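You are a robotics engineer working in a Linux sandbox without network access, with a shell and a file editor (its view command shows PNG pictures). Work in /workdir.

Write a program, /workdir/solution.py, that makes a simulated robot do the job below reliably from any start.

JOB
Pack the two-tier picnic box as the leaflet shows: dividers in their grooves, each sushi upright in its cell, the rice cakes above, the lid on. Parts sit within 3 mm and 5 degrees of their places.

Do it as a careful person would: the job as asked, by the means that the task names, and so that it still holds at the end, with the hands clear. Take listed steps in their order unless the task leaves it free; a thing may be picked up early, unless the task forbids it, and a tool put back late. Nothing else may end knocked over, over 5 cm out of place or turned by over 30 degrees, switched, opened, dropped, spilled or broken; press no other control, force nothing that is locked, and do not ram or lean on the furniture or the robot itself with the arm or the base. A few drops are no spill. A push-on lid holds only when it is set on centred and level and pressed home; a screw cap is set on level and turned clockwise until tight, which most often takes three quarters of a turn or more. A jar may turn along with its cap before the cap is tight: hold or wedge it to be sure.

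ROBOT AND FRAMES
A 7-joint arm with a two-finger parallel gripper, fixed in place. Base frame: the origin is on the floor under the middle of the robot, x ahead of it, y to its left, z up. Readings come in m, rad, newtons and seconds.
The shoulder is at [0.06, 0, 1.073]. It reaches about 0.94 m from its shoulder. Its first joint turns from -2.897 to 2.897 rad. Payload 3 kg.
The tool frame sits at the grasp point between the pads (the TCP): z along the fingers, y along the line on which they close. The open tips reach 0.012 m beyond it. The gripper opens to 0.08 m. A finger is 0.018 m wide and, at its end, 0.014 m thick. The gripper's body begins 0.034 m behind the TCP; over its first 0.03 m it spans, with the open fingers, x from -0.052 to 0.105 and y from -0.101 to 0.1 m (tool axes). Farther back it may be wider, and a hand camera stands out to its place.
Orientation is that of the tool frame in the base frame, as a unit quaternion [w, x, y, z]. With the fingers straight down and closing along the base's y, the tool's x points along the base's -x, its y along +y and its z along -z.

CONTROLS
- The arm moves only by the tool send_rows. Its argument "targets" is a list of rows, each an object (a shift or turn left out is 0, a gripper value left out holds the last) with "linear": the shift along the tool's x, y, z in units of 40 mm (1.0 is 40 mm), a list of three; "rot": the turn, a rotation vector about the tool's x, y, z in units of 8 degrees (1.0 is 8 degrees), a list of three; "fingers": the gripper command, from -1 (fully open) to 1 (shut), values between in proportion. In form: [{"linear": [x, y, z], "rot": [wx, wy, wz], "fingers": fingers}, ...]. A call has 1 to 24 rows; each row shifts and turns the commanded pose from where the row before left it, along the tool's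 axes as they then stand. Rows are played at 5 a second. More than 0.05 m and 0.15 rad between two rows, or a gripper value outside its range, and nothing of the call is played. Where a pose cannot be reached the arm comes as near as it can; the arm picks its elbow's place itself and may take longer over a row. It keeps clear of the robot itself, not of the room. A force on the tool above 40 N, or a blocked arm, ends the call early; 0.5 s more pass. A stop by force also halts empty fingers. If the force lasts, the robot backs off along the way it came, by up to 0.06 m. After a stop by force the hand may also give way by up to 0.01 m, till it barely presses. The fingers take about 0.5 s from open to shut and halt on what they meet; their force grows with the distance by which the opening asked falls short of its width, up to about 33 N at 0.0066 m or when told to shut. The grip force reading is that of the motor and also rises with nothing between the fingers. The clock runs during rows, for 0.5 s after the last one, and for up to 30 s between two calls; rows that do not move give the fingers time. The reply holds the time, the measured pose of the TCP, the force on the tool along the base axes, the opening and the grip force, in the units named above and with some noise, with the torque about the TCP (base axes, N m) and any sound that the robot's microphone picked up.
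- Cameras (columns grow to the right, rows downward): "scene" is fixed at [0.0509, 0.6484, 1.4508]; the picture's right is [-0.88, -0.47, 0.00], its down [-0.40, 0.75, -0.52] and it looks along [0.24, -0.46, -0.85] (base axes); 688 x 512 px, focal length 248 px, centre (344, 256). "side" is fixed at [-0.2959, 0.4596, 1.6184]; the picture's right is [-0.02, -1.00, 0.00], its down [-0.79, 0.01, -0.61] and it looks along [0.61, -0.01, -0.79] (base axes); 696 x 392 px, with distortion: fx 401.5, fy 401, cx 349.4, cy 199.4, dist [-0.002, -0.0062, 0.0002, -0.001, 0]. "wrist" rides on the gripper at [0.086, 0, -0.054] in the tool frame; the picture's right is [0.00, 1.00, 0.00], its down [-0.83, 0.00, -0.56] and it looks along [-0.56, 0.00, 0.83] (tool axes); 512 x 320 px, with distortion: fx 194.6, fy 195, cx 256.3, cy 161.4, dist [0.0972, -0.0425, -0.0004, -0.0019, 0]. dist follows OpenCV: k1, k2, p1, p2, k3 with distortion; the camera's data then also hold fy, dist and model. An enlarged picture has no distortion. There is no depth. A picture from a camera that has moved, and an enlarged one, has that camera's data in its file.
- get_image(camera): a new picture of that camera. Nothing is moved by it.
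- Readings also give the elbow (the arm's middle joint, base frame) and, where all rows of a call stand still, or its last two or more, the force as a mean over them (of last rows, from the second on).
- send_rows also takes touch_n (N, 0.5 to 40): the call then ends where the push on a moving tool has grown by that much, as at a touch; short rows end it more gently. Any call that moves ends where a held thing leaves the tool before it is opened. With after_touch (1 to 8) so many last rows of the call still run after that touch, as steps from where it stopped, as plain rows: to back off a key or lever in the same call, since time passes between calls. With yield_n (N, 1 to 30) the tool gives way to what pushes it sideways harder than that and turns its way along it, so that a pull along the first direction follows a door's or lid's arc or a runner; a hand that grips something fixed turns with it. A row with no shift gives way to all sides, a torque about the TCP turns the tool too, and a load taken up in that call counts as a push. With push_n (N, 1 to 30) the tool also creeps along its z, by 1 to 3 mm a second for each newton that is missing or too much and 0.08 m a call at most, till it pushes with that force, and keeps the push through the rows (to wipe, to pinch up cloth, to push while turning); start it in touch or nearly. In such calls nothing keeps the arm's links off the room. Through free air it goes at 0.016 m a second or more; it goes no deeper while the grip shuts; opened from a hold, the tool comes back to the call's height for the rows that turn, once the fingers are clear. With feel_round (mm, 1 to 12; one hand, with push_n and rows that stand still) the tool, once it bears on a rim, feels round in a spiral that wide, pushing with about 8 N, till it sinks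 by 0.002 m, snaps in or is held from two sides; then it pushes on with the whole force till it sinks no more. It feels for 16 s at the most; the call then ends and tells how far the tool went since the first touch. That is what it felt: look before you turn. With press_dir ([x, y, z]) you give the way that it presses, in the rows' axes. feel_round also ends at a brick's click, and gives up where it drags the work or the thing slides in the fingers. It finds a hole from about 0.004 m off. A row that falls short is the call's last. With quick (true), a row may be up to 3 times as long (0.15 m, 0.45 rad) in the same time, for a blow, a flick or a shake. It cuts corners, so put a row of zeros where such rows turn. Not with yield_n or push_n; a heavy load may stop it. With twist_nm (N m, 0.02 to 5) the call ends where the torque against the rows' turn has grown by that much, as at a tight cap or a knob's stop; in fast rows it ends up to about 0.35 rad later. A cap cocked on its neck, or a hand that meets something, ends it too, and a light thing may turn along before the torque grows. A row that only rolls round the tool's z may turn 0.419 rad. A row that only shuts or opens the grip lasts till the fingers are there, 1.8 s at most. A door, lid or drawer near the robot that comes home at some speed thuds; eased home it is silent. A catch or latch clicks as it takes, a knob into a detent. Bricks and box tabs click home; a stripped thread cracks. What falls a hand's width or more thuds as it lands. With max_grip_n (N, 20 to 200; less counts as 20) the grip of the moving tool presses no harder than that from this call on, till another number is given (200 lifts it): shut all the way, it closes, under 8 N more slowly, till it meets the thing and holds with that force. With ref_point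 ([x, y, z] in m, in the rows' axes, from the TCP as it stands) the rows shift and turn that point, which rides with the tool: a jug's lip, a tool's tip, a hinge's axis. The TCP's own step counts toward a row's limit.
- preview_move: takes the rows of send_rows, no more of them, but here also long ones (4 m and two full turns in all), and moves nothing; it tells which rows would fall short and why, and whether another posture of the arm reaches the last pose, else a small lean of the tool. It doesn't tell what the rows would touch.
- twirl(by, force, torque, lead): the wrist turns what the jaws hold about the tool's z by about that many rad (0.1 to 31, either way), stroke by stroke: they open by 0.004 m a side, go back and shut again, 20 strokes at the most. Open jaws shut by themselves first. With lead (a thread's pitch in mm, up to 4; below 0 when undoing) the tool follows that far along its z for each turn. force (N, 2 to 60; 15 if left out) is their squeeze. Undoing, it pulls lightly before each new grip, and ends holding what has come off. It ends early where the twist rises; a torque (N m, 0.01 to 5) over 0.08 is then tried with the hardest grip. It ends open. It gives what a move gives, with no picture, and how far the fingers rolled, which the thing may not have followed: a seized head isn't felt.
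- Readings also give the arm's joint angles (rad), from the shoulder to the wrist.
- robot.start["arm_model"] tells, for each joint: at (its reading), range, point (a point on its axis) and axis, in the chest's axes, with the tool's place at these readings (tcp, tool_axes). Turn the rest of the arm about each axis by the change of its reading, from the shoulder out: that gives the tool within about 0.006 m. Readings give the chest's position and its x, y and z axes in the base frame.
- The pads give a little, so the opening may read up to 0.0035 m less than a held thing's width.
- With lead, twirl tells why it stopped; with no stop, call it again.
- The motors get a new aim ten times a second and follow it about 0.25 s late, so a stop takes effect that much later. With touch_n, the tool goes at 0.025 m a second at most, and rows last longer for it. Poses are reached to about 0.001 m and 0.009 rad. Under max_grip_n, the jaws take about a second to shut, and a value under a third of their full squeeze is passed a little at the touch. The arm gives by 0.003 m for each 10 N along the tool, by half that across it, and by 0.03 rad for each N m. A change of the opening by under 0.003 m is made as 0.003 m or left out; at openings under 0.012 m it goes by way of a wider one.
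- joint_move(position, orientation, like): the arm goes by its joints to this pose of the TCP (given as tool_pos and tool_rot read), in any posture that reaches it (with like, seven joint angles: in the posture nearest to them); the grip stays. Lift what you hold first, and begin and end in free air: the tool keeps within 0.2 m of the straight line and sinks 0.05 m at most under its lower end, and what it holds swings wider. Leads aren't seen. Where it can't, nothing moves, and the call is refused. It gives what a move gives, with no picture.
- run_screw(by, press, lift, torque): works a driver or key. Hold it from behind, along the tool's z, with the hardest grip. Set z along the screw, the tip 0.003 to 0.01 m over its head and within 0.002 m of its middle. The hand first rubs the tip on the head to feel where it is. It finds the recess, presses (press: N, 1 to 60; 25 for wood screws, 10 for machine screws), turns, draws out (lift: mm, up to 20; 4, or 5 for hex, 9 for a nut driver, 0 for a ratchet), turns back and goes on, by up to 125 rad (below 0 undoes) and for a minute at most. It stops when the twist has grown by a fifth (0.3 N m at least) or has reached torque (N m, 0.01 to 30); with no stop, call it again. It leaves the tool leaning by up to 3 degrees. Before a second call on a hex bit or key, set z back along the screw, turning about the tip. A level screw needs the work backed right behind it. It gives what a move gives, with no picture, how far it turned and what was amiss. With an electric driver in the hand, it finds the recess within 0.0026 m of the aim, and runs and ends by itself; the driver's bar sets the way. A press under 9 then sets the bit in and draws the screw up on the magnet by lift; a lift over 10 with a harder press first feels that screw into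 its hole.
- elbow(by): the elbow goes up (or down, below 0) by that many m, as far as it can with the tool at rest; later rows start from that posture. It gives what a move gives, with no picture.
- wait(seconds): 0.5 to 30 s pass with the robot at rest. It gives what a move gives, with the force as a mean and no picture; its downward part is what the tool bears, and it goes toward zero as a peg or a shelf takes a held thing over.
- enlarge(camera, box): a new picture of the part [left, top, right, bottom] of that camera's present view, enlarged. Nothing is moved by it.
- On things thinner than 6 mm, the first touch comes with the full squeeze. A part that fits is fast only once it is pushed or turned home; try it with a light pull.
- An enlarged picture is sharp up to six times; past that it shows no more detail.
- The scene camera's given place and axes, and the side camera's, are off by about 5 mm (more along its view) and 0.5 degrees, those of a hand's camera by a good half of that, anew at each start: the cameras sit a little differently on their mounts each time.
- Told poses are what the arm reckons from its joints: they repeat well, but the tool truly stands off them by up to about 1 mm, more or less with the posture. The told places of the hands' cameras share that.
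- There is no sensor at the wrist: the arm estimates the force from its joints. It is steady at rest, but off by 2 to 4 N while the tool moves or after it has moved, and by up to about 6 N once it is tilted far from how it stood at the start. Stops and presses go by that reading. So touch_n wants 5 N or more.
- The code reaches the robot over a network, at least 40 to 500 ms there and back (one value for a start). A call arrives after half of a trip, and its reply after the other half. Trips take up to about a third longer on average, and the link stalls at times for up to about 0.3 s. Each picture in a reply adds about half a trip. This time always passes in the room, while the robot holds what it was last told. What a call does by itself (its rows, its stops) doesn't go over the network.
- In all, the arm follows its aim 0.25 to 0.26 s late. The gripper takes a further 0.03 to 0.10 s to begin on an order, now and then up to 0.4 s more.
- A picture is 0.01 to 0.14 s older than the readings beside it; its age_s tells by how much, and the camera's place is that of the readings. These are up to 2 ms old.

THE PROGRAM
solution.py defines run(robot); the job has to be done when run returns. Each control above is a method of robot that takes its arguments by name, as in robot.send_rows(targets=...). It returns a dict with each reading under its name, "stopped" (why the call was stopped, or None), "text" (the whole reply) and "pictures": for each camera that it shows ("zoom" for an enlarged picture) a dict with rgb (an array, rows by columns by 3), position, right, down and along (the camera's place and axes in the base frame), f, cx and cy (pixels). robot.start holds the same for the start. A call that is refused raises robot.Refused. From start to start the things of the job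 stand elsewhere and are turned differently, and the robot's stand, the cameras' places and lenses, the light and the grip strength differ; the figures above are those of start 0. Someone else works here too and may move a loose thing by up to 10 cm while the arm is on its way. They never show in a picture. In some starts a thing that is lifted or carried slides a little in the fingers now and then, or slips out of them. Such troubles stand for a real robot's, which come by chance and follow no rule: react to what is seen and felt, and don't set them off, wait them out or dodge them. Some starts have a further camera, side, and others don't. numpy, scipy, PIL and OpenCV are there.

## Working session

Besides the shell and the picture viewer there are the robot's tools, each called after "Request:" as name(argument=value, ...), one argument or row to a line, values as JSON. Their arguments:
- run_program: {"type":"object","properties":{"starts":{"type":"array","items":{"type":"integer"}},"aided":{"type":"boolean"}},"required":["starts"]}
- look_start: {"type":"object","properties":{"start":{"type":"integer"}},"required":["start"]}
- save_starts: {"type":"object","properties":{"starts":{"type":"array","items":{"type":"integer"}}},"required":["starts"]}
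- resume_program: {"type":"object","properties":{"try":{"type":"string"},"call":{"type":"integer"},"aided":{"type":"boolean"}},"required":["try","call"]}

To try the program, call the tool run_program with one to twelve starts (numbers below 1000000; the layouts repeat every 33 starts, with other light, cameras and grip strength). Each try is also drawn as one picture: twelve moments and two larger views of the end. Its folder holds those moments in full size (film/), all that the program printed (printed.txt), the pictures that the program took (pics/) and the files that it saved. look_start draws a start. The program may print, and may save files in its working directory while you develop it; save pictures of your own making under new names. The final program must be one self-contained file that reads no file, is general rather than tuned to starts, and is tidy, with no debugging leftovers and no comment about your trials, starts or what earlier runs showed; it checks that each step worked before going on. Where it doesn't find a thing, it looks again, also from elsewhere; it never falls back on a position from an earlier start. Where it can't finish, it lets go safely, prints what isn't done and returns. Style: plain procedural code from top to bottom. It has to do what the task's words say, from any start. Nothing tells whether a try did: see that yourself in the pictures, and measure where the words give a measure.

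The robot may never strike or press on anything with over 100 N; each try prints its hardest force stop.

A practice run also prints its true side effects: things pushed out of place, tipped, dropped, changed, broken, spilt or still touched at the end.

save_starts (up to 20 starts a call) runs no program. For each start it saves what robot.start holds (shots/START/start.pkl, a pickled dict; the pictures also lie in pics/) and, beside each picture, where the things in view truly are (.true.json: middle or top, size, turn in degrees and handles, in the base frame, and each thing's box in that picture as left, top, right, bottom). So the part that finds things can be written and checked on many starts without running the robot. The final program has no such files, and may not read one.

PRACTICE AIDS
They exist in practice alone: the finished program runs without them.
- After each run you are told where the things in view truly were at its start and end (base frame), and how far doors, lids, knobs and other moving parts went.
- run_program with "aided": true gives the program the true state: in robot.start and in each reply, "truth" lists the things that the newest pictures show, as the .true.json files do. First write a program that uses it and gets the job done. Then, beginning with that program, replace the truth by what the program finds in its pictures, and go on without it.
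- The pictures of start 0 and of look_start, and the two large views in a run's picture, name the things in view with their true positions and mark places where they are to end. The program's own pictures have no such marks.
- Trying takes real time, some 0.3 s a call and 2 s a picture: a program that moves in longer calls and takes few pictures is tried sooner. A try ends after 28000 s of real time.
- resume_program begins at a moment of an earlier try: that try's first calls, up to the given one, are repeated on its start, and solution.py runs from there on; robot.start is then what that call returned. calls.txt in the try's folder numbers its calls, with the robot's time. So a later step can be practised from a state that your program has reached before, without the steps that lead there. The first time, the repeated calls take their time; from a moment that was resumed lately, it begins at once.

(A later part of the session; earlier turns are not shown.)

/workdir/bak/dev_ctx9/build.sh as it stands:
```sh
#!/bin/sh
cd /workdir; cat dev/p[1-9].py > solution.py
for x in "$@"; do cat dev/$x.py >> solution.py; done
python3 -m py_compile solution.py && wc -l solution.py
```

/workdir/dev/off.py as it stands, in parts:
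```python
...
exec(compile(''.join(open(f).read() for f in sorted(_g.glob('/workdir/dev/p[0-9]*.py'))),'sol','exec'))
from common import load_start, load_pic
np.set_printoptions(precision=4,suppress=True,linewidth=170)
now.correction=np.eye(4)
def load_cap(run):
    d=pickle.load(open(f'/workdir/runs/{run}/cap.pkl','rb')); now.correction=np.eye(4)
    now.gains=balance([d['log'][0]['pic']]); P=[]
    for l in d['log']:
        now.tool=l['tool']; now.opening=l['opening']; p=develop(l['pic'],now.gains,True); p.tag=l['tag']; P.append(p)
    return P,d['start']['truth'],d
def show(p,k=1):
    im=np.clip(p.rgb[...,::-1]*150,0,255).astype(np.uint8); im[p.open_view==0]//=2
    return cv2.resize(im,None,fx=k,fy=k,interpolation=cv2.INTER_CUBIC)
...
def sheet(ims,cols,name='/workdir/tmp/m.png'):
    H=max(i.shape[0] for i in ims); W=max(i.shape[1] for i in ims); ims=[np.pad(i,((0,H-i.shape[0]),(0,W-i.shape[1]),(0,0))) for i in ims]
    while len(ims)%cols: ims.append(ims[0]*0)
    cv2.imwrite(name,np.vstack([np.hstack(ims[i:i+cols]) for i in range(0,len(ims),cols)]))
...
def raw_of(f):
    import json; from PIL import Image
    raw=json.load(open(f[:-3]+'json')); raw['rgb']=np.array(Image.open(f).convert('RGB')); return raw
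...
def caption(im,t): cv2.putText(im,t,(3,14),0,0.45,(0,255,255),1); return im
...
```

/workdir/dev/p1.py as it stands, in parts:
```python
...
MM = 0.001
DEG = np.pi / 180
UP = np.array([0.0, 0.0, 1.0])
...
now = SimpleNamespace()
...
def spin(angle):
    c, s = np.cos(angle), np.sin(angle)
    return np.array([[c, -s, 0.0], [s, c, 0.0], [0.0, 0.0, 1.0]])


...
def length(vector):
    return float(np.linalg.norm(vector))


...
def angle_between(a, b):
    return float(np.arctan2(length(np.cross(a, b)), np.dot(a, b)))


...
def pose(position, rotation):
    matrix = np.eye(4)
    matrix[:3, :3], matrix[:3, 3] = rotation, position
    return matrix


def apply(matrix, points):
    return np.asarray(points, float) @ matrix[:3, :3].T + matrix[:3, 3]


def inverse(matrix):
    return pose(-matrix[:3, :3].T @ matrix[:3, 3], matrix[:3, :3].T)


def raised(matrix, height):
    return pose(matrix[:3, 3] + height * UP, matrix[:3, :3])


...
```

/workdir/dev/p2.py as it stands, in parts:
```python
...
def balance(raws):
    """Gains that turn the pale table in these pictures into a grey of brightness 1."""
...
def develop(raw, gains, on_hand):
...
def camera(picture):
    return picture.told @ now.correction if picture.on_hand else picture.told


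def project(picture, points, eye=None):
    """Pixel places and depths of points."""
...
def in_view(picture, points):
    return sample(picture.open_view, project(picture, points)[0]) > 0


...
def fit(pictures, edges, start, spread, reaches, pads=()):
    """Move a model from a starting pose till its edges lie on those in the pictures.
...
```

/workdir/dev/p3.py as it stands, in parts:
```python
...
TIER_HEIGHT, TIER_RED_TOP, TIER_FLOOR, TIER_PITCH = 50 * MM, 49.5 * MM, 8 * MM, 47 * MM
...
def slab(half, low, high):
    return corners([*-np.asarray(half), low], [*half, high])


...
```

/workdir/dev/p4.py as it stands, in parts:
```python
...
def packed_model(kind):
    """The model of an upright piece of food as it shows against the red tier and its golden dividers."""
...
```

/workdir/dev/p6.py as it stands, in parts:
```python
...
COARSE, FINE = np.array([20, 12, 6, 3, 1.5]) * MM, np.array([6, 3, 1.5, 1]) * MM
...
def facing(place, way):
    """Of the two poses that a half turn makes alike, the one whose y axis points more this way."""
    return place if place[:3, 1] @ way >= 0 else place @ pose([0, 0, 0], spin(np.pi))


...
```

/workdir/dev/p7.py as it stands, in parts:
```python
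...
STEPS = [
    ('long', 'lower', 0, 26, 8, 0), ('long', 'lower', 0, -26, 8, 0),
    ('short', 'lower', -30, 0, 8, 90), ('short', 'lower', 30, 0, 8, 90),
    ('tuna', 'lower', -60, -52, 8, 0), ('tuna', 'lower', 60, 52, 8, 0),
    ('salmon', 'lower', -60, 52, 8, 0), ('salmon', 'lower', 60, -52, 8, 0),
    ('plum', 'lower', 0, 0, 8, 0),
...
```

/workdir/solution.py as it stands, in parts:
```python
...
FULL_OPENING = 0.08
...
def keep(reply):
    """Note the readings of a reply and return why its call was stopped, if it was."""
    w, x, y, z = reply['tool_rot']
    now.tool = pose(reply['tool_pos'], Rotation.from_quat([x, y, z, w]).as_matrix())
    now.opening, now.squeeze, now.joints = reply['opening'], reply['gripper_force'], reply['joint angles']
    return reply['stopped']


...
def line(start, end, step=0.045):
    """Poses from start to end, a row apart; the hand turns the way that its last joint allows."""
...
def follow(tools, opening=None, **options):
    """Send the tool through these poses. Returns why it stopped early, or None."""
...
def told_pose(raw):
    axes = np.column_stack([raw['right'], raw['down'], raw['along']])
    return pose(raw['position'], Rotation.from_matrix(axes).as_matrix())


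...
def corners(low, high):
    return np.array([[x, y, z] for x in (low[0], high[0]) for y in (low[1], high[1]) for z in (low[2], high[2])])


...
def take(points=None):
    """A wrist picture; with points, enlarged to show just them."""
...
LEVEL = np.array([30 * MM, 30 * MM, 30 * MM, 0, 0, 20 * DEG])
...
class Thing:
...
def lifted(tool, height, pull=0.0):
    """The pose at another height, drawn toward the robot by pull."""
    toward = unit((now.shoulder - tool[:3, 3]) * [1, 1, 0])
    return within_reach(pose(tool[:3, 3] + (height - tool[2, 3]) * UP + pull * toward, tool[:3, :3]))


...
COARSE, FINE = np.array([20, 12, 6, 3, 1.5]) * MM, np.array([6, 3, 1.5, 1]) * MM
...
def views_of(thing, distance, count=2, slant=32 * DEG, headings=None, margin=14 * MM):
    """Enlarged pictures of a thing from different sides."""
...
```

```bash
cd /workdir && cat > dev/cakes.py <<'E'
# cakes.py NNN < "start yaw x y" : offsets (mm) of the cakes in the upper tier, from several views
import sys; sys.path.insert(0,'/workdir/dev')
from off import *
import glob
ims=[]; now.tool=np.eye(4); now.opening=0.08
for l in sys.stdin:
    s,yaw,x,y=l.split()[:4]; run=f'/workdir/runs/{sys.argv[1]}_start{s}'; low=pose([float(x)*MM,float(y)*MM,.742],spin(float(yaw)*DEG)); low=facing(low,low[:3,3])
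    T=raised(low,TIER_PITCH)
    files=sorted((f for f in glob.glob(f'{run}/pics/*.png') if 'zoom' in f or 'wrist' in f),key=lambda f:int(f.split('/')[-1].split('_')[0]))
    G=balance([raw_of(files[1])]); views=[]
    cakes=[st for st in STEPS if st[0] in('pink','green')]
    for f in files[::-1][:75]:
        p=develop(raw_of(f),G,False)
        if length(camera(p)[:3,3]-T[:3,3])>0.42 or angle_between(camera(p)[:3,3]-T[:3,3],UP)>60*DEG or in_view(p,apply(T,slab([.09,.078],.05,.05))).sum()<4: continue
        pl,sh=fit([p],tier_edges,T,[5*MM]*3+[0,0,DEG],np.r_[10*MM,FINE])
        if sh<.5 or length((pl-T)[:3,3])>.015: continue
        p.told=T@inverse(pl)@p.told
        ok=[]
        for k,t,cx,cy,cz,_ in cakes:
            goal=T@pose(np.array([cx,cy,cz])*MM,np.eye(3)); q,sh=fit([p],packed_model(k),goal,[10*MM,10*MM,0,0,0,0],FINE)
            ok.append(sh>.55 and in_view(p,apply(goal,slab([.02,.02],0,.03))).all())
        views.append((p,ok,f.split('/')[-1]))
    txt=s; last=None
    for i,(k,t,cx,cy,cz,_) in enumerate(cakes):
        V=[]
        for p,ok,f in views:
            if ok[i] and all(length(camera(p)[:3,3]-camera(o)[:3,3])>0.02 for o in V): V.append(p)
        V=V[:4]
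        if not V: txt+=f' {k}:-'; continue
        goal=T@pose(np.array([cx,cy,cz])*MM,np.eye(3)); q,sh=fit(V,packed_model(k),goal,[10*MM,10*MM,3*MM,0,0,0],FINE)
        base=max(angle_between(camera(a)[:3,3]-goal[:3,3],camera(b)[:3,3]-goal[:3,3]) for a in V for b in V)/DEG
        d=(q-goal)[:3,3]*1e3
        txt+=f' {k}:{length(d[:2]):.1f}(z{d[2]:+.1f},{len(V)}v,{base:.0f}deg,{sh:.2f})'
    print(txt,flush=True)
    for p,ok,f in views:
        if sum(ok)==max(sum(o) for _,o,_ in views):
            g=np.mgrid[-.1:.1:.0008,-.088:.088:.0008].transpose(2,1,0)[::-1]
            sp=project(p,apply(T,np.dstack([g,np.full(g.shape[:2],.03)])))[0].astype(np.float32)
            ims.append(caption(cv2.remap(show(p),sp[...,0],sp[...,1],cv2.INTER_LINEAR),s)); break
sheet(ims,6,f'/workdir/tmp/c{sys.argv[1]}.png')
E
(python3 dev/cakes.py 054 < tmp/in54.txt > tmp/c54.txt 2>&1 &) ; python3 dev/cakes.py 053 < tmp/in53.txt; sleep 8; echo; cat tmp/c54.txt
```

```text
20 pink:3.5(z+7.1,1v,0deg,0.83) pink:0.4(z+2.5,2v,22deg,0.68) green:1.3(z+2.6,1v,0deg,0.76) green:1.2(z+4.4,1v,0deg,0.99)
21 pink:3.7(z+6.7,1v,0deg,0.87) pink:3.1(z+7.0,1v,0deg,0.68) green:- green:1.8(z+4.4,2v,5deg,0.90)
22 pink:0.8(z+3.5,1v,0deg,0.75) pink:- green:0.4(z+1.8,2v,41deg,0.66) green:1.6(z+3.6,2v,5deg,0.84)
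23 pink:2.1(z+5.3,1v,0deg,0.76) pink:0.3(z+1.8,2v,27deg,0.63) green:0.6(z+3.4,1v,0deg,0.94) green:2.0(z+4.2,2v,4deg,0.86)
24 pink:3.8(z+6.6,1v,0deg,0.84) pink:0.8(z+1.4,2v,22deg,0.67) green:0.9(z+2.4,1v,0deg,0.89) green:1.5(z+3.7,2v,4deg,0.90)
25 pink:- pink:4.5(z+7.4,1v,0deg,0.98) green:- green:-
26 pink:5.9(z+8.2,1v,0deg,0.61) pink:1.6(z+3.2,1v,0deg,0.86) green:0.4(z+1.4,2v,16deg,0.71) green:1.3(z+4.5,2v,5deg,0.88)
27 pink:5.2(z+7.3,1v,0deg,0.77) pink:- green:1.8(z+5.0,1v,0deg,0.73) green:0.7(z+1.8,3v,51deg,0.67)
28 pink:1.0(z+1.1,2v,57deg,0.59) pink:1.2(z+2.9,1v,0deg,0.94) green:1.0(z+1.6,2v,17deg,0.71) green:0.9(z+1.7,3v,51deg,0.66)
29 pink:0.6(z+3.6,1v,0deg,1.00) pink:1.9(z+3.7,1v,0deg,0.91) green:0.3(z+1.5,2v,39deg,0.67) green:2.0(z+4.4,2v,4deg,0.83)
30 pink:3.9(z+7.3,1v,0deg,0.71) pink:1.0(z+2.5,2v,22deg,0.63) green:0.4(z+3.4,1v,0deg,0.84) green:1.8(z+5.2,2v,4deg,0.88)
31 pink:0.9(z+4.0,1v,0deg,0.87) pink:- green:0.3(z+3.7,1v,0deg,0.90) green:2.0(z+4.9,1v,0deg,1.00)

32 pink:1.8(z+2.1,2v,24deg,0.49) pink:0.2(z+1.3,3v,57deg,0.64) green:1.0(z+2.3,1v,0deg,0.99) green:2.2(z+3.2,2v,4deg,0.90)
1001 pink:4.7(z+6.9,1v,0deg,0.68) pink:1.0(z+3.2,2v,15deg,0.69) green:0.7(z+3.3,1v,0deg,0.82) green:-
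1004 pink:0.7(z+1.1,2v,55deg,0.58) pink:0.7(z+3.4,1v,0deg,0.93) green:1.2(z+3.2,1v,0deg,0.94) green:1.2(z+4.7,2v,4deg,0.88)
1007 pink:2.6(z+5.7,1v,0deg,0.90) pink:2.0(z+5.3,1v,0deg,0.74) green:1.6(z+2.4,1v,0deg,0.96) green:0.8(z+3.3,1v,0deg,0.97)
1010 pink:2.7(z+6.1,1v,0deg,0.84) pink:2.2(z+3.5,1v,0deg,0.94) green:1.2(z+3.1,1v,0deg,0.88) green:1.0(z+4.1,2v,5deg,0.85)
1013 pink:2.9(z+6.2,1v,0deg,0.76) pink:0.4(z+1.9,2v,27deg,0.63) green:0.7(z+1.6,2v,26deg,0.66) green:1.5(z+3.4,3v,16deg,0.73)
1016 pink:0.5(z+1.0,3v,58deg,0.66) pink:0.7(z+1.1,2v,40deg,0.69) green:0.9(z+1.1,2v,16deg,0.74) green:0.6(z+1.6,3v,51deg,0.70)
1019 pink:0.7(z+2.2,2v,32deg,0.60) pink:1.1(z+2.1,2v,22deg,0.66) green:1.2(z+4.5,1v,0deg,0.99) green:1.9(z+5.1,2v,5deg,0.87)
1022 pink:3.4(z+6.6,1v,0deg,0.85) pink:1.6(z+2.9,1v,0deg,0.82) green:- green:1.8(z+4.6,2v,4deg,0.87)
1025 pink:4.6(z+1.6,1v,0deg,0.72) pink:1.2(z+3.6,2v,11deg,0.72) green:1.5(z+4.6,2v,3deg,0.87) green:1.2(z+2.3,2v,19deg,0.74)
1028 pink:- pink:- green:- green:1.6(z+3.9,2v,6deg,0.85)
1031 pink:3.9(z+6.3,1v,0deg,0.80) pink:0.6(z+1.7,2v,22deg,0.67) green:1.3(z+3.2,1v,0deg,1.00) green:1.8(z+4.8,2v,4deg,0.90)
```

```bash
cd /workdir && python3 - <<'E'
s=open('dev/cakes.py').read()
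a=s.index("        V=[]\n"); b=s.index("    print(txt")
s=s[:a]+'''        V=[p for p,ok,f in views if ok[i]]
        if not V: txt+=f' {k}:-'; continue
        goal=T@pose(np.array([cx,cy,cz+1.2])*MM,np.eye(3)); slant=lambda p:angle_between(camera(p)[:3,3]-goal[:3,3],UP)/DEG
        e=[length((fit([p],packed_model(k),goal,[10*MM,10*MM,0,0,0,0],FINE)[0]-goal)[:2,3])*1e3 for p in (min(V,key=slant),V[0])]
        txt+=f' {k}:{e[0]:.1f}@{min(map(slant,V)):.0f}/{e[1]:.1f}@{slant(V[0]):.0f}'
'''+s[b:]
s=s.replace("ok.append(sh>.55","ok.append(sh>.42").replace("[:75]","[:90]").replace("if sh<.5 or","if sh<.42 or")
open('dev/cakes.py','w').write(s)
E
(python3 dev/cakes.py 054 < tmp/in54.txt > tmp/c54.txt 2>&1 &) ; python3 dev/cakes.py 053 < tmp/in53.txt; sleep 8; echo; cat tmp/c54.txt
```

```text
20 pink:1.0@14/2.0@23 pink:0.7@14/2.4@23 green:0.8@15/0.6@32 green:0.6@14/1.0@19
21 pink:1.3@15/2.0@23 pink:1.5@15/1.7@23 green:0.6@15/0.9@32 green:0.8@15/0.8@19
22 pink:1.3@14/1.3@19 pink:1.4@14/0.6@32 green:0.3@15/1.2@33 green:0.7@14/0.8@19
23 pink:1.3@14/0.3@20 pink:0.3@14/3.2@25 green:0.8@13/0.0@31 green:0.9@14/2.5@39
24 pink:2.5@23/2.5@23 pink:1.0@15/2.6@23 green:0.4@15/0.4@32 green:0.7@15/0.4@19
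25 pink:0.6@15/1.4@23 pink:1.0@14/2.8@23 green:- green:0.6@14/0.6@19
26 pink:0.5@28/0.5@28 pink:0.9@14/1.6@33 green:0.3@13/0.4@21 green:0.9@13/2.6@35
27 pink:1.0@13/2.9@27 pink:1.2@14/0.7@33 green:0.7@14/0.8@22 green:0.8@14/1.4@36
28 pink:2.3@14/0.9@28 pink:0.6@14/0.3@33 green:0.9@14/0.8@21 green:1.2@14/1.0@35
29 pink:1.2@13/1.1@35 pink:0.8@14/3.1@23 green:0.3@14/0.3@32 green:0.9@14/2.0@38
30 pink:2.4@23/2.4@23 pink:0.7@14/2.8@23 green:0.5@14/2.4@39 green:0.2@14/0.4@18
31 pink:0.2@13/1.6@22 pink:0.3@13/0.9@22 green:1.2@13/1.2@31 green:0.8@13/0.6@18

32 pink:1.1@14/2.2@23 pink:0.5@14/2.4@23 green:0.6@14/1.4@32 green:1.5@14/1.0@18
1001 pink:2.9@26/2.9@26 pink:0.4@14/0.7@20 green:0.4@14/0.6@31 green:1.2@14/2.0@37
1004 pink:0.9@13/2.2@24 pink:0.8@14/3.1@37 green:0.8@14/1.2@25 green:0.2@14/0.7@38
1007 pink:0.4@22/0.4@22 pink:5.0@13/1.0@21 green:1.2@12/0.4@30 green:0.4@12/0.8@16
1010 pink:0.5@22/0.5@22 pink:1.5@13/2.8@23 green:0.4@14/1.0@32 green:0.3@13/0.8@18
1013 pink:0.6@14/0.3@21 pink:0.3@13/3.0@25 green:0.7@13/3.8@24 green:0.7@14/0.4@21
1016 pink:0.3@14/0.4@29 pink:0.7@14/0.5@33 green:1.0@14/0.9@21 green:0.7@14/0.6@36
1019 pink:1.3@15/2.2@23 pink:0.8@15/3.6@24 green:0.2@15/0.2@32 green:0.5@15/2.8@39
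1022 pink:0.4@14/1.9@23 pink:1.0@14/1.6@35 green:0.4@14/0.9@31 green:0.8@14/3.4@38
1025 pink:0.8@14/0.4@32 pink:0.2@14/0.4@20 green:0.4@14/0.2@17 green:1.0@14/1.4@31
1028 pink:0.8@14/3.2@49 pink:1.1@31/1.1@31 green:1.0@13/1.0@31 green:0.6@14/2.3@40
1031 pink:1.1@15/2.5@23 pink:0.7@15/2.8@24 green:0.9@15/1.0@32 green:0.4@16/0.2@19
```

```bash
cd /workdir && python3 - <<'E'
import pickle,glob,collections
c=collections.Counter(); n=collections.Counter()
for f in sorted(glob.glob('runs/052*/recs.pkl'))[:4]:
    for r in pickle.load(open(f,'rb'))['recs']:
        n[len(r['truth'])]+=1
        for t in r['truth']: c[t['name']]+=1
print(n); print(c)
E
cat dev/dbg.py | head -60; tail -30 runs/054_start1013/calls.txt | cut -c1-150
```

```text
Counter({16: 729})
Counter({'long notched divider': 1458, 'short notched divider': 1458, 'salmon sushi': 1458, 'tuna sushi': 1458, 'egg sushi': 1458, 'cucumber roll': 1458, 'lower tier': 729, 'upper tier': 729, 'picnic box lid': 729, 'plain divider': 729})


# ======== debug hooks (not part of the final program)
import time as _time, pickle as _pickle, traceback as _tb
np.set_printoptions(precision=1, suppress=True, linewidth=200)
_LOG = open('log.txt', 'w'); _S = SimpleNamespace(t=0, call=0, pic=0, truth=[], depth=0, recs=[], raw=None)
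def _log(*a):
    print(f'[{_S.t:6.1f} c{_S.call} p{_S.pic}]' + ' ' * _S.depth, *a, file=_LOG, flush=True)
def _ps(T): return f"{np.round(T[:3,3]*1000,1)} y{np.degrees(bearing(T[:3,0])):.1f} t{np.degrees(angle_between(T[:3,2],UP)):.1f}"
_NAMES = dict(lower='lower', upper='upper', lid='lid', long='long', short='short', plain='plain', tuna='tuna', salmon='salmon', egg='egg', cucumber='cucumber', plum='plum', pink='pink', green='green')
def _err(kind, place):
    c = apply(place, extent(kind).mean(0)); T = [t for t in _S.truth if _NAMES[kind] in t['name']]
    if not T: return ''
    t = min(T, key=lambda t: length(c - t['centre']))
    if length(c - t['centre']) > 0.15: return ''
    return f"ERR{(c - t['centre']) * 1e3} tilt{t['tilt']}" + ('' if kind in FOOD else f" dyaw{wrap(bearing(place[:3,0]) / DEG - t['yaw'], 180):.1f}")
class _Proxy:
    def __init__(s, r): s._r = r
    def __getattr__(s, n):
        f = getattr(s._r, n)
        if n in ('start', 'Refused'): return f
        def g(**k):
            r = f(**k); _S.call += 1; _S.t = r.get('time_s', _S.t)
            if n in ('get_image', 'enlarge'):
                _S.pic += 1
                if 'truth' in r: _S.truth = r['truth']
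            if n in ('elbow', 'joint_move'): _log("POSTURE", n, np.array(now.joints), np.array(r['joint angles']))
            if 'out of reach' in r.get('text', ''): n != 'elbow' and _log('SHORT', r['text'].split('out of reach')[1][:130].replace('\n', ' '))
            if r.get('stopped'): _log('STOP', n, len(k.get('targets', [])), {a: b for a, b in k.items() if a != 'targets'}, r['stopped'][:110], 'F', np.array(r['ft_force']))
            for line_ in r.get('text', '').split('\n'):
                if 'sound' in line_.lower() or 'heard' in line_.lower(): _log('SOUND', line_[:120])
            return r
        return g
def _wrap(name, after=None, before=None):
    f = globals()[name]
    def g(*a, **k):
        if before: _log(name, before(*a, **k))
        _S.depth += 1; t0 = _time.process_time()
        try: r = f(*a, **k)
        except Trouble as e:
            _log(name, 'TROUBLE', e); raise
        finally: _S.depth -= 1
        if after: _log(name, '->', after(r, *a, **k), f'({_time.process_time() - t0:.1f}s)')
        return r
    globals()[name] = g
_develop = develop
def develop(raw, gains, on_hand):
    p = _develop(raw, gains, on_hand); p.n = _S.pic; return p
def _rec(tag, pics, **k):
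    _S.recs.append(dict(tag=tag, t=_S.t, pics=[dict(tool=p.tool, opening=p.opening, view=np.packbits(p.open_view), n=p.n) for p in pics], correction=now.correction, gains=now.gains, table=getattr(now, 'table', 0), truth=_S.truth, **k))
_fit = fit
def fit(pictures, model_, start, spread, reaches, pads=()):
    import sys
    r = _fit(pictures, model_, start, spread, reaches, pads); who = sys._getframe(1).f_code.co_name
    if who in _WATCH:
        L = sys._getframe(1).f_locals; th = L.get('thing') or (now.held if who == 'match_end' and spread[1] == 0 else None) or L.get('tier') or L.get('far')
        d = inverse(start) @ r[0]
        _log('fit', who, th.kind, f'share {r[1]:.2f} d{d[:3,3]*1e3} r{turn_vector(d[:3,:3])/DEG}', _err(th.kind, r[0]))
        _rec(who, pictures, kind=th.kind, start=start, place=r[0], share=r[1])
    return r
665 958.5 s send_rows
666 958.6 s enlarge
667 964.1 s send_rows
668 965.0 s send_rows
669 965.1 s enlarge
670 968.2 s send_rows
671 968.2 s get_image
672 969.1 s send_rows
673 971.1 s send_rows
674 971.8 s send_rows
675 972.6 s send_rows
676 973.3 s send_rows
677 974.3 s send_rows
678 975.9 s send_rows
679 975.9 s get_image
680 980.8 s send_rows
681 980.9 s get_image
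682 981.9 s send_rows
683 982.6 s send_rows
684 983.4 s send_rows
685 985.2 s send_rows
686 987.9 s send_rows
687 988.8 s send_rows
688 990.2 s send_rows
689 991.9 s send_rows
690 994.0 s send_rows
691 994.0 s enlarge
692 999.5 s send_rows
693 999.5 s enlarge
694 1001.8 s send_rows
```

```bash
cd /workdir && sed -n 995,1110p solution.py; sed -n 1205,1255p solution.py; cat dev/build.sh; ls runs/054_start1013/pics | tail -22; head -5 runs/054_start1013/calls.txt; grep -c "enlarge\|get_image" runs/054_start1013/calls.txt
```

```text
def lifted(tool, height, pull=0.0):
    """The pose at another height, drawn toward the robot by pull."""
    toward = unit((now.shoulder - tool[:3, 3]) * [1, 1, 0])
    return within_reach(pose(tool[:3, 3] + (height - tool[2, 3]) * UP + pull * toward, tool[:3, :3]))


def route(goal, opening):
    """Stations of the lowest way up, across and down that keeps clear of everything."""
    points, start = obstacles(), now.tool

    def free(a, b, margin, floor=None):
        return all(clearance(tool, opening, around(points, tool[:3, 3], far=0.32), floor, now.held) > margin
                   for tool in map(within_reach, line(a, b, 0.015)))

    ends = [min(clearance(tool, opening, points, None, now.held), 8 * MM) - 1.5 * MM for tool in (start, goal)]
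    far = length((goal - start)[:2, 3]) > 0.03
    for climb, pull in product((0, 0.015, 0.03, 0.05, 0.08, 0.12, 0.17, 0.24), (0, 0.1)):
        height = max(start[2, 3], goal[2, 3]) + climb
        over = [lifted(start, height), lifted(start, height, pull), lifted(goal, height, pull), lifted(goal, height)]
        if (all(free(a, b, 12 * MM, now.table + 0.045 * far) for a, b in zip(over, over[1:]))
                and free(start, over[0], ends[0]) and free(over[3], goal, ends[1])):
            return [start, *over, goal]
    raise Trouble('there is no free way for the hand')


def unwind():
    """High over the table, bring the arm back to its plain posture with the elbow up."""
    heading = bearing(now.tool[:3, 3] - now.shoulder)
    high = pose([*(now.shoulder + 0.45 * spin(heading)[:, 0])[:2], now.table + 0.42], hand(heading))
    follow(line(now.tool, lifted(now.tool, high[2, 3])) + line(lifted(now.tool, high[2, 3]), high))
    keep(now.robot.joint_move(position=high[:3, 3].tolist(), like=[heading, -0.3, 0, 2.2, 0, 1.0, 0],
                              orientation=np.roll(Rotation.from_matrix(high[:3, :3]).as_quat(), 1).tolist()))


def travel(goal, opening=None):
    """Go to a pose in free air. A stop on the way is a reason to check what is held."""
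    for _ in range(4):
        if abs(now.joints[2]) > 0.8:
            keep(now.robot.elbow(by=0.2))
        if abs(now.joints[2]) > 1.4:
            unwind()
        stations = route(goal, max(now.opening, opening or 0))
        step = 0.028 if now.held is not None else 0.045
        path = [within_reach(tool) for a, b in zip(stations, stations[1:])
                if np.abs(a - b).max() > MM for tool in line(a, b, step)]
        stopped = follow(path + [within_reach(goal)], opening)
        distance, angle = miss(within_reach(goal))
        if stopped and now.held is not None:
            check_grip()
        if not stopped and distance < 6 * MM and angle < 3 * DEG:
            return
    raise Trouble('the arm does not get to its pose')


def behind_box(point, eye):
    """Whether a tier hides a point on the table from an eye."""
    for tier in things(*TIERS):
        sight = apply(inverse(tier.place), np.linspace(point, eye, 60))
        if np.any(np.abs(sight[0, :2]) > TIER_HALF) and box_distance(extent(tier.kind)[None], sight) < 0:
            return True
    return False


def viewpoint(point, distance, slant=32 * DEG, headings=None, earlier=(), but=()):
    """A tool pose from which the camera sees a point well, and from another side than the earlier pictures."""
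    options, points = [], around(obstacles(*but), point, far=0.4)
    headings = np.arange(0, 360, 15) * DEG if headings is None else headings
    for heading, farther in product(headings, (1, 1.3, 1.7)):
        way = np.sin(slant) * spin(heading)[:, 0] - np.cos(slant) * UP
        tool = within_reach(pose(point - farther * distance * way - hand(heading) @ now.mount[:3, 3], hand(heading)))
        eye = tool @ now.mount
        sight = unit(point - eye[:3, 3])
        stray = angle_between(sight, way)
        alike = sum(max(0, 1 - angle_between(sight, point - camera(other)[:3, 3]) / (65 * DEG)) for other in earlier)
        if stray < 24 * DEG:
            cost = strain(lifted(tool, tool[2, 3], 0.03), 0) + 2 * stray + farther + 4 * alike
            options.append((cost, tool, sight))
    best, whole = (np.inf, None), around(obstacles(), point, far=0.4)
    for cost, tool, sight in sorted(options, key=lambda option: option[0]):
        if cost < best[0] and clearance(tool, FULL_OPENING, whole, None, now.held) > 15 * MM:
            ahead = (point - points) @ sight
            aside = np.linalg.norm(np.cross(points - point, sight), axis=1)[ahead > 8 * MM]
            cost += 3 * max(0, 1 - aside.min(initial=1) / (18 * MM))
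            cost += 6 * behind_box(point, apply(tool, now.mount[:3, 3]))
            best = min(best, (cost, tool), key=lambda option: option[0])
    if best[1] is None:
        raise Trouble('the camera cannot get a view')
    return best[1]


def hull(kind, margin):
    """Points whose convex outline takes in a thing of this kind."""
    if kind in FOOD:
        return FOOD_MIDDLE + (SURFACES[kind] - FOOD_MIDDLE) * (1 + margin / (15 * MM))
    return corners(*extent(kind, margin))


def look(thing=None, margin=10 * MM):
    """A picture past what is held; with a thing, enlarged to where it is thought to be."""
    picture = take(None if thing is None else apply(thing.place, hull(thing.kind, margin)))
    if now.held is not None:
        cover(picture, apply(carried(), hull(now.held.kind, 3 * MM)), picture.open_view, 0)
    return picture


# ---------------------------------------------------------------- finding things

STOCK = {'lower': 1, 'upper': 1, 'lid': 1, 'tuna': 2, 'salmon': 2, 'egg': 2, 'cucumber': 2, 'plum': 1,
         'pink': 2, 'green': 2}
TIERS, BOX = ('lower', 'upper'), ('lower', 'upper', 'lid')
FLAT = np.array([20 * MM, 20 * MM, 0, 0, 0, 10 * DEG])
FREE = np.array([20 * MM] * 3 + [10 * DEG] * 3)
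COARSE, FINE = np.array([20, 12, 6, 3, 1.5]) * MM, np.array([6, 3, 1.5, 1]) * MM
OVERVIEW_HEIGHT = 0.31


def views_of(thing, distance, count=2, slant=32 * DEG, headings=None, margin=14 * MM):
    """Enlarged pictures of a thing from different sides."""
    pictures = []
    for _ in range(count):
        travel(viewpoint(centre(thing), distance, slant, headings, pictures, stack(thing)), FULL_OPENING)
        pictures.append(look(thing, margin))
    return pictures


def begin(robot):
    """Find where the table is, from the tiers in the first pictures."""
    now.robot = robot
    keep(robot.start)
    now.shoulder = np.array(robot.start['chest position']) + robot.start['arm_model']['point'][0]
    now.correction, now.things = np.eye(4), []
    now.leaflet = now.rails = np.zeros((0, 3))
    raws = robot.start['pictures']
    now.gains, now.mount = balance([raws['wrist']]), inverse(now.tool) @ told_pose(raws['wrist'])
    now.lens = develop(raws['wrist'], now.gains, True)
    tiers = [place for name, raw in raws.items() for place in spot_tiers(develop(raw, balance([raw]), name == 'wrist'))]
    for heading in np.array([0, 30, 60, 90, 60, 30, 0, -30, -60, -90]) * DEG:
        if not tiers:
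            position = now.shoulder + 0.45 * spin(heading)[:, 0]
            follow(line(now.tool, pose([*position[:2], robot.start['tool_pos'][2]], hand(heading))))
            tiers = spot_tiers(take())
    if not tiers:
        raise Stuck('no tier is to be seen')
    middle = np.median([place[:3, 3] for place in tiers], 0)
    now.table, now.table_bearing = middle[2], bearing(middle - now.shoulder)


def rough_fit(tier, pictures):
    """A first pose of a tier, tried both ways round as its sides differ little."""
    starts = tier.place, tier.place @ pose([0, 0, 0], spin(np.pi / 2))
    return max((fit(pictures, tier_edges, start, LEVEL, COARSE[:3]) for start in starts), key=lambda pair: pair[1])[0]


def calibrate(tier):
    """Fit the camera's seat on the hand to views of a tier and of the finger pads."""
    pads = take(apply(now.tool, corners(*np.array([[-12, -56, -9], [12, 56, 14]]) * MM)))
    pads.open_view[:] = 1
    pictures = views_of(tier, 0.25, 4)
    place, share = fit(pictures, tier_edges, rough_fit(tier, pictures), LEVEL, np.r_[COARSE, MM], [pads])
    if share < 0.6:
        now.correction = np.eye(4)
        raise Trouble('the views of a tier do not agree')
    tier.place = place
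    return pictures


def survey():
#!/bin/sh
cd /workdir; cat dev/p[1-9]*.py > solution.py
for x in "$@"; do cat dev/$x.py >> solution.py; done
python3 -m py_compile solution.py && wc -l solution.py
713_zoom.json
713_zoom.png
714_wrist.json
714_wrist.png
716_zoom.json
716_zoom.png
719_zoom.json
719_zoom.png
721_zoom.json
721_zoom.png
724_zoom.json
724_zoom.png
726_wrist.json
726_wrist.png
735_wrist.json
735_wrist.png
737_wrist.json
737_wrist.png
747_zoom.json
747_zoom.png
749_zoom.json
749_zoom.png
1 2.9 s send_rows
2 2.9 s get_image
3 6.5 s send_rows
4 6.6 s get_image
5 9.2 s send_rows
204
```

```bash
cd /workdir && cp solution.py bak/solution_final.py && cat > dev/probe.py <<'E'


def run(robot):
    now.robot, now.held, now.packed = robot, None, {}
    reply = robot.get_image(camera='wrist')
    keep(robot.wait(seconds=0.5))
    now.shoulder = np.array([0.06, 0, 0]) + robot.start['chest position']
    now.correction, now.leaflet, now.rails, now.table = np.eye(4), np.zeros((0, 3)), np.zeros((0, 3)), 0.74
    raw = reply['pictures']['wrist']
    now.gains, now.mount = balance([raw]), inverse(now.tool) @ told_pose(raw)
    now.lens = develop(raw, now.gains, True)
    true = next(t for t in reply['truth'] if 'lower' in t['name'])
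    low = pose(np.array(true['centre']) - 0.025 * UP, spin(true['yaw'] * DEG))
    low = facing(low, low[:3, 3])
    upper = Thing('upper', raised(low, TIER_PITCH))
    now.things = [Thing('lower', low), upper]
    follow(line(now.tool, lifted(now.tool, 1.1)), FULL_OPENING)
    pads = take(apply(now.tool, corners(*np.array([[-12, -56, -9], [12, 56, 14]]) * MM)))
    pads.open_view[:] = 1
    pictures = views_of(upper, 0.29, 3, 30 * DEG) + views_of(upper, 0.29, 5, 14 * DEG)
    place, share = fit(pictures, tier_edges, upper.place, LEVEL, np.r_[COARSE[1:], MM], [pads])
    print('tier', np.round((place - upper.place)[:3, 3] / MM, 1), round(share, 2))
    for kind, _, x, y, z, _ in STEPS[15:19]:
        goal = place @ pose(np.array([x, y, z]) * MM, np.eye(3))
        found, share = fit(pictures, packed_model(kind), goal, [10 * MM, 10 * MM, 3 * MM, 0, 0, 0], FINE)
        singles = [length((fit([p], packed_model(kind), found, [10 * MM, 10 * MM, 0, 0, 0, 0], FINE)[0] - goal)[:2, 3]) / MM for p in pictures]
        print(kind, 'off %.1f' % (length((found - goal)[:2, 3]) / MM), 'z %.1f' % ((found - goal)[2, 3] / MM), 'share %.2f' % share, np.round(singles, 1))
E
sed -i 's/^for x in "\$@"/for x in "$@"/' dev/build.sh; grep -n "^class Thing" -A10 solution.py
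python3 - <<'E'
import glob
exec(open('/workdir/dev/off.py').read().split('def load_cap')[0].replace('from common','sys.path.insert(0,"/workdir/dev");from common'))
import json
for run,xy in (('054_start1013',(596,331)),('054_start1019',(499,447)),('054_start1007',(775,-150)),('054_start1022',(584,371)),('054_start1001',(620,478)),('053_start28',(548,406))):
    calls=[l.split() for l in open(f'/workdir/runs/{run}/calls.txt')]
    pc=[c for c in calls if c[3] in('enlarge','get_image')]
    files=sorted((f for f in glob.glob(f'/workdir/runs/{run}/pics/*.json') if not f.split('/')[-1].startswith('000')),key=lambda f:int(f.split('/')[-1].split('_')[0]))
    print(run,len(pc),len(files))
    for c,f in list(zip(pc,files))[-15:]:
        j=json.load(open(f)); print('  ',c[0],c[3],f.split('/')[-1],np.round(np.array(j['position'])*1e3-[*xy,0]), round(j['f']))
E
```

```text
846:class Thing:
847-    kind: str
848-    place: np.ndarray
849-    host: object = None     # the tier in or on which it has been set
850-    home: object = None     # where it last stood on the table or the rack
851-    astray: bool = False    # it has fallen, or is not where it was
852-    checked: bool = False   # it has been seen to sit right in the box
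853-
854-
855-def ring_points(half, height, spacing):
856-    return np.vstack([points for points, _, _ in rectangle(half, height, None, spacing)])
054_start1013 204 204
   649 enlarge 704_zoom.json [ 30. -99. 977.] 538
   651 enlarge 706_zoom.json [  36. -127. 1027.] 259
   653 enlarge 708_zoom.json [ -93.   96. 1025.] 302
   655 enlarge 710_zoom.json [-335.  223.  966.] 266
   658 enlarge 713_zoom.json [-77. 154. 966.] 267
   659 get_image 714_wrist.json [-77. 154. 966.] 195
   661 enlarge 716_zoom.json [  95.  -93. 1027.] 304
   664 enlarge 719_zoom.json [ -94.   95. 1026.] 304
   666 enlarge 721_zoom.json [-370.  232.  966.] 266
   669 enlarge 724_zoom.json [-113.  164.  967.] 266
   671 get_image 726_wrist.json [-181.  137.  858.] 195
   679 get_image 735_wrist.json [-180.  136.  853.] 195
   681 get_image 737_wrist.json [ 72. -49. 936.] 195
   691 enlarge 747_zoom.json [  58.  -30. 1092.] 383
   693 enlarge 749_zoom.json [ -62.   17. 1093.] 363
054_start1019 198 198
   613 enlarge 666_zoom.json [  16. -433.  860.] 601
   623 enlarge 676_zoom.json [  12. -431.  855.] 433
   626 get_image 679_wrist.json [  41. -131.  934.] 195
   627 enlarge 680_zoom.json [  41. -131.  934.] 433
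   636 enlarge 690_zoom.json [ 36. -96. 976.] 239
   637 enlarge 691_zoom.json [ 36. -96. 976.] 577
   639 enlarge 693_zoom.json [  36. -128. 1025.] 265
   641 enlarge 695_zoom.json [-116.   68. 1026.] 346
   643 enlarge 697_zoom.json [-317.  178.  966.] 278
   646 enlarge 700_zoom.json [-51. 180. 966.] 277
   648 get_image 702_wrist.json [-128.  114.  858.] 195
   653 get_image 707_wrist.json [-130.  115.  854.] 195
   655 get_image 709_wrist.json [ 77. -42. 939.] 195
   665 enlarge 720_zoom.json [  57.  -31. 1092.] 389
   667 enlarge 722_zoom.json [ -63.   18. 1091.] 370
054_start1007 198 198
   600 enlarge 655_zoom.json [ -78. -432.  860.] 526
   608 enlarge 663_zoom.json [ -75. -436.  855.] 408
   610 get_image 665_wrist.json [-95. -96. 935.] 195
   611 enlarge 666_zoom.json [-95. -96. 935.] 408
   620 enlarge 675_zoom.json [-67. -76. 975.] 237
   621 enlarge 676_zoom.json [-67. -76. 975.] 498
   623 enlarge 678_zoom.json [ -92.  -92. 1027.] 257
   625 enlarge 681_zoom.json [  -0.  133. 1026.] 324
   627 enlarge 683_zoom.json [-51. 364. 966.] 264
   630 enlarge 686_zoom.json [ 83. 135. 967.] 264
   632 get_image 688_wrist.json [ 12. 164. 857.] 195
   638 get_image 694_wrist.json [ 12. 164. 854.] 195
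   640 get_image 696_wrist.json [  1. -84. 939.] 195
   648 enlarge 704_zoom.json [   0.  -63. 1092.] 398
   650 enlarge 706_zoom.json [ -16.   63. 1092.] 373
054_start1022 217 217
   682 enlarge 739_zoom.json [ 168. -452.  860.] 623
   691 enlarge 748_zoom.json [ 172. -455.  854.] 455
   693 get_image 750_wrist.json [   0. -136.  933.] 195
   694 enlarge 751_zoom.json [   0. -136.  933.] 455
   703 enlarge 760_zoom.json [   4. -100.  976.] 243
   704 enlarge 761_zoom.json [   4. -100.  976.] 586
   706 enlarge 763_zoom.json [  -0. -131. 1025.] 267
   708 enlarge 766_zoom.json [ -94.   95. 1026.] 352
   710 enlarge 768_zoom.json [-275.  278.  964.] 333
   713 enlarge 771_zoom.json [-18. 211. 964.] 331
   716 get_image 774_wrist.json [-66. 211. 857.] 195
   722 get_image 780_wrist.json [-66. 211. 853.] 195
   725 get_image 783_wrist.json [ 62. -60. 937.] 195
   734 enlarge 792_zoom.json [  45.  -44. 1090.] 393
   736 enlarge 794_zoom.json [ -57.   33. 1090.] 372
054_start1001 195 195
   607 enlarge 661_zoom.json [  89. -246.  861.] 606
   616 enlarge 670_zoom.json [  86. -244.  855.] 431
   619 get_image 674_wrist.json [   3. -136.  933.] 195
   620 enlarge 675_zoom.json [   3. -136.  933.] 431
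   629 enlarge 684_zoom.json [   7. -103.  976.] 243
   630 enlarge 685_zoom.json [   7. -103.  976.] 568
   632 enlarge 687_zoom.json [  -0. -133. 1026.] 264
   634 enlarge 689_zoom.json [-115.   69. 1026.] 300
   636 enlarge 691_zoom.json [-278.  230.  966.] 285
   638 enlarge 693_zoom.json [-33. 130. 967.] 325
   640 get_image 695_wrist.json [-69. 130. 839.] 195
   645 get_image 700_wrist.json [-76. 136. 835.] 195
   647 get_image 702_wrist.json [ 70. -67. 919.] 195
   657 enlarge 713_zoom.json [  48.  -44. 1092.] 393
   659 enlarge 715_zoom.json [ -57.   33. 1092.] 372
053_start28 195 195
   598 enlarge 652_zoom.json [ 196. -390.  830.] 606
   609 enlarge 663_zoom.json [ 188. -383.  827.] 442
   611 get_image 665_wrist.json [   2. -138.  934.] 195
   612 enlarge 666_zoom.json [   2. -138.  934.] 442
   621 enlarge 676_zoom.json [   7. -101.  976.] 244
   622 enlarge 677_zoom.json [   7. -101.  976.] 568
   624 enlarge 679_zoom.json [  -0. -132. 1024.] 264
   626 enlarge 681_zoom.json [ 115.   66. 1025.] 317
   628 enlarge 683_zoom.json [-161.  408.  965.] 402
   631 enlarge 686_zoom.json [-347.  222.  965.] 402
   633 get_image 688_wrist.json [-194.  254.  858.] 195
   639 get_image 694_wrist.json [-193.  254.  853.] 195
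   641 get_image 696_wrist.json [ 61. -61. 937.] 195
   651 enlarge 707_zoom.json [  46.  -45. 1090.] 398
   653 enlarge 709_zoom.json [ -56.   33. 1091.] 373
```

```bash
cd /workdir && sh dev/build.sh probe
```

```text
2510 solution.py
```

Request:
resume_program(
  try="054_start1013",
  call=653,
  aided=true,
)

```text
start 1013: the program ran to its end; ended at 971 s after 22 calls; force stops 0; side effects: none; picture: runs/055_start1013/film.png
truly, at the start (base frame, m): lower tier middle [0.596, 0.331, 0.767], turned 146.0 degrees; upper tier middle [0.787, 0.15, 0.765], turned 145.0 degrees; picnic box lid middle [0.391, 0.519, 0.754], turned -45.0 degrees; long notched divider middle [0.463, 0.25, 0.756], turned -45.0 degrees; long notched divider middle [0.443, 0.23, 0.756], turned -45.0 degrees; short notched divider middle [0.423, 0.211, 0.756], turned -45.0 degrees; short notched divider middle [0.403, 0.191, 0.756], turned -45.0 degrees; plain divider middle [0.383, 0.171, 0.756], turned -45.0 degrees; salmon sushi middle [0.282, 0.446, 0.764], turned 139.0 degrees; salmon sushi middle [0.188, 0.501, 0.764], turned 123.0 degrees; tuna sushi middle [0.329, 0.341, 0.764], turned 54.0 degrees; tuna sushi middle [0.18, 0.428, 0.764], turned -3.0 degrees; egg sushi middle [0.252, 0.607, 0.754], turned -2.0 degrees; egg sushi middle [0.2, 0.321, 0.754], turned -132.0 degrees; cucumber roll middle [0.12, 0.576, 0.753], turned 82.0 degrees; cucumber roll middle [0.318, 0.689, 0.753], turned 24.0 degrees
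truly, at the end (base frame, m): lower tier middle [0.596, 0.331, 0.767], turned 146.0 degrees; upper tier middle [0.597, 0.331, 0.814], turned 145.0 degrees; picnic box lid middle [0.355, 0.528, 0.754], turned -45.0 degrees; long notched divider middle [0.582, 0.31, 0.762], turned -34.0 degrees; long notched divider middle [0.611, 0.353, 0.762], turned -34.0 degrees; short notched divider middle [0.621, 0.314, 0.762], turned 55.0 degrees; short notched divider middle [0.572, 0.348, 0.762], turned 56.0 degrees; plain divider middle [0.597, 0.331, 0.809], turned 55.0 degrees; salmon sushi middle [0.576, 0.408, 0.764], turned -175.0 degrees; salmon sushi middle [0.616, 0.254, 0.764], turned -138.0 degrees; tuna sushi middle [0.517, 0.322, 0.764], turned 60.0 degrees; tuna sushi middle [0.675, 0.339, 0.764], turned -45.0 degrees; egg sushi middle [0.566, 0.288, 0.764], turned 180.0 degrees; egg sushi middle [0.626, 0.374, 0.764], turned -143.0 degrees; cucumber roll middle [0.546, 0.366, 0.763], turned 36.0 degrees; plum roll middle [0.597, 0.331, 0.763], turned -177.0 degrees
tier [ 0.1  0.8 -0. ] 0.98
pink off 0.6 z 2.1 share 0.59 [0.6 2.9 2.1 0.6 0.8 0.6 3.1 0.5]
pink off 0.4 z 2.3 share 0.60 [3.3 0.4 2.3 0.8 0.5 0.1 0.7 0.1]
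green off 0.6 z 1.6 share 0.58 [0.8 3.6 1.9 3.8 0.4 0.6 0.6 2.6]
green off 0.9 z 2.0 share 0.60 [3.2 0.9 1.7 0.5 1.  2.8 1.1 1.3]
```

Request:
resume_program(
  try="054_start1019",
  call=641,
  aided=true,
)

```text
start 1019: the program ran to its end; ended at 942 s after 22 calls; force stops 0; side effects: none; picture: runs/056_start1019/film.png
truly, at the start (base frame, m): lower tier middle [0.499, 0.446, 0.767], turned -29.0 degrees; upper tier middle [0.695, 0.232, 0.765], turned 30.0 degrees; picnic box lid middle [0.316, 0.628, 0.754], turned -51.0 degrees; long notched divider middle [0.392, 0.321, 0.756], turned -45.0 degrees; long notched divider middle [0.372, 0.301, 0.756], turned -45.0 degrees; short notched divider middle [0.352, 0.281, 0.756], turned -45.0 degrees; short notched divider middle [0.332, 0.262, 0.756], turned -45.0 degrees; plain divider middle [0.313, 0.242, 0.756], turned -45.0 degrees; salmon sushi middle [0.053, 0.684, 0.754], turned 0.0 degrees; salmon sushi middle [0.157, 0.358, 0.754], turned -82.0 degrees; tuna sushi middle [0.057, 0.543, 0.764], turned 56.0 degrees; tuna sushi middle [0.164, 0.72, 0.754], turned 129.0 degrees; egg sushi middle [0.146, 0.462, 0.764], turned -66.0 degrees; egg sushi middle [0.228, 0.481, 0.764], turned -28.0 degrees; cucumber roll middle [0.139, 0.536, 0.763], turned 16.0 degrees; cucumber roll middle [0.031, 0.487, 0.753], turned 74.0 degrees
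truly, at the end (base frame, m): lower tier middle [0.499, 0.447, 0.767], turned -29.0 degrees; upper tier middle [0.5, 0.447, 0.814], turned 151.0 degrees; picnic box lid middle [0.316, 0.628, 0.754], turned -51.0 degrees; long notched divider middle [0.486, 0.425, 0.762], turned -29.0 degrees; long notched divider middle [0.512, 0.47, 0.762], turned -29.0 degrees; short notched divider middle [0.525, 0.433, 0.762], turned -119.0 degrees; short notched divider middle [0.473, 0.462, 0.762], turned -119.0 degrees; plain divider middle [0.5, 0.448, 0.809], turned -119.0 degrees; salmon sushi middle [0.526, 0.371, 0.764], turned 87.0 degrees; salmon sushi middle [0.471, 0.521, 0.764], turned -43.0 degrees; tuna sushi middle [0.421, 0.43, 0.764], turned 35.0 degrees; tuna sushi middle [0.578, 0.463, 0.764], turned 104.0 degrees; egg sushi middle [0.524, 0.492, 0.764], turned 173.0 degrees; egg sushi middle [0.473, 0.402, 0.764], turned 163.0 degrees; cucumber roll middle [0.551, 0.418, 0.763], turned -25.0 degrees; cucumber roll middle [0.445, 0.476, 0.763], turned 39.0 degrees
tier [ 0.5  0.1 -0.3] 0.98
pink off 0.8 z 2.3 share 0.53 [2.5 1.8 2.4 3.9 1.  0.8 1.3 0.5]
pink off 1.2 z 2.7 share 0.56 [3.8 0.6 3.2 1.2 1.  1.4 1.3 1.4]
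green off 0.2 z 1.5 share 0.56 [0.8 2.9 2.  3.  0.3 2.9 0.6 3.1]
green off 0.7 z 2.2 share 0.59 [3.  1.2 2.5 0.5 0.9 2.8 1.2 0.8]
```

Request:
resume_program(
  try="054_start1007",
  call=625,
  aided=true,
)

```text
start 1007: the program ran to its end; ended at 1159 s after 22 calls; force stops 0; side effects: none; picture: runs/057_start1007/film.png
truly, at the start (base frame, m): lower tier middle [0.775, -0.15, 0.767], turned -90.0 degrees; upper tier middle [0.799, -0.414, 0.765], turned -86.0 degrees; picnic box lid middle [0.79, 0.1, 0.754], turned -92.0 degrees; long notched divider middle [0.654, -0.15, 0.756], turned -90.0 degrees; long notched divider middle [0.626, -0.15, 0.756], turned -90.0 degrees; short notched divider middle [0.598, -0.15, 0.756], turned -90.0 degrees; short notched divider middle [0.57, -0.15, 0.756], turned -90.0 degrees; plain divider middle [0.542, -0.15, 0.756], turned -90.0 degrees; salmon sushi middle [0.513, 0.035, 0.754], turned -62.0 degrees; salmon sushi middle [0.496, 0.157, 0.754], turned 139.0 degrees; tuna sushi middle [0.662, 0.158, 0.764], turned -77.0 degrees; tuna sushi middle [0.607, -0.018, 0.764], turned -57.0 degrees; egg sushi middle [0.894, 0.242, 0.754], turned 112.0 degrees; egg sushi middle [0.591, 0.24, 0.764], turned 41.0 degrees; cucumber roll middle [0.578, 0.319, 0.753], turned -106.0 degrees; cucumber roll middle [0.694, 0.301, 0.753], turned -85.0 degrees
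truly, at the end (base frame, m): lower tier middle [0.775, -0.15, 0.767], turned -90.0 degrees; upper tier middle [0.776, -0.149, 0.814], turned -90.0 degrees; picnic box lid middle [0.79, 0.1, 0.754], turned -92.0 degrees; long notched divider middle [0.749, -0.15, 0.762], turned -90.0 degrees; long notched divider middle [0.801, -0.15, 0.762], turned -90.0 degrees; short notched divider middle [0.776, -0.18, 0.762], turned 0.0 degrees; short notched divider middle [0.775, -0.12, 0.762], turned 0.0 degrees; plain divider middle [0.776, -0.149, 0.809], turned 0.0 degrees; salmon sushi middle [0.827, -0.091, 0.764], turned 20.0 degrees; salmon sushi middle [0.723, -0.21, 0.764], turned -171.0 degrees; tuna sushi middle [0.827, -0.211, 0.764], turned -103.0 degrees; tuna sushi middle [0.722, -0.09, 0.764], turned -15.0 degrees; egg sushi middle [0.723, -0.149, 0.764], turned -43.0 degrees; egg sushi middle [0.826, -0.15, 0.764], turned -77.0 degrees; cucumber roll middle [0.774, -0.091, 0.763], turned -146.0 degrees; cucumber roll middle [0.775, -0.209, 0.763], turned -129.0 degrees
tier [0.6 0.4 0.1] 0.95
pink off 0.1 z 1.7 share 0.58 [2.4 0.6 0.5 3.1 0.8 0.2 3.1 0.2]
pink off 0.9 z 2.1 share 0.59 [0.6 3.4 3.  0.8 3.1 0.7 1.  1.2]
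green off 1.0 z 1.2 share 0.60 [2.2 0.9 1.3 1.1 1.8 2.3 0.9 2.6]
green off 0.5 z 1.7 share 0.66 [0.7 2.4 0.6 0.6 0.7 0.8 0.4 1.1]
```

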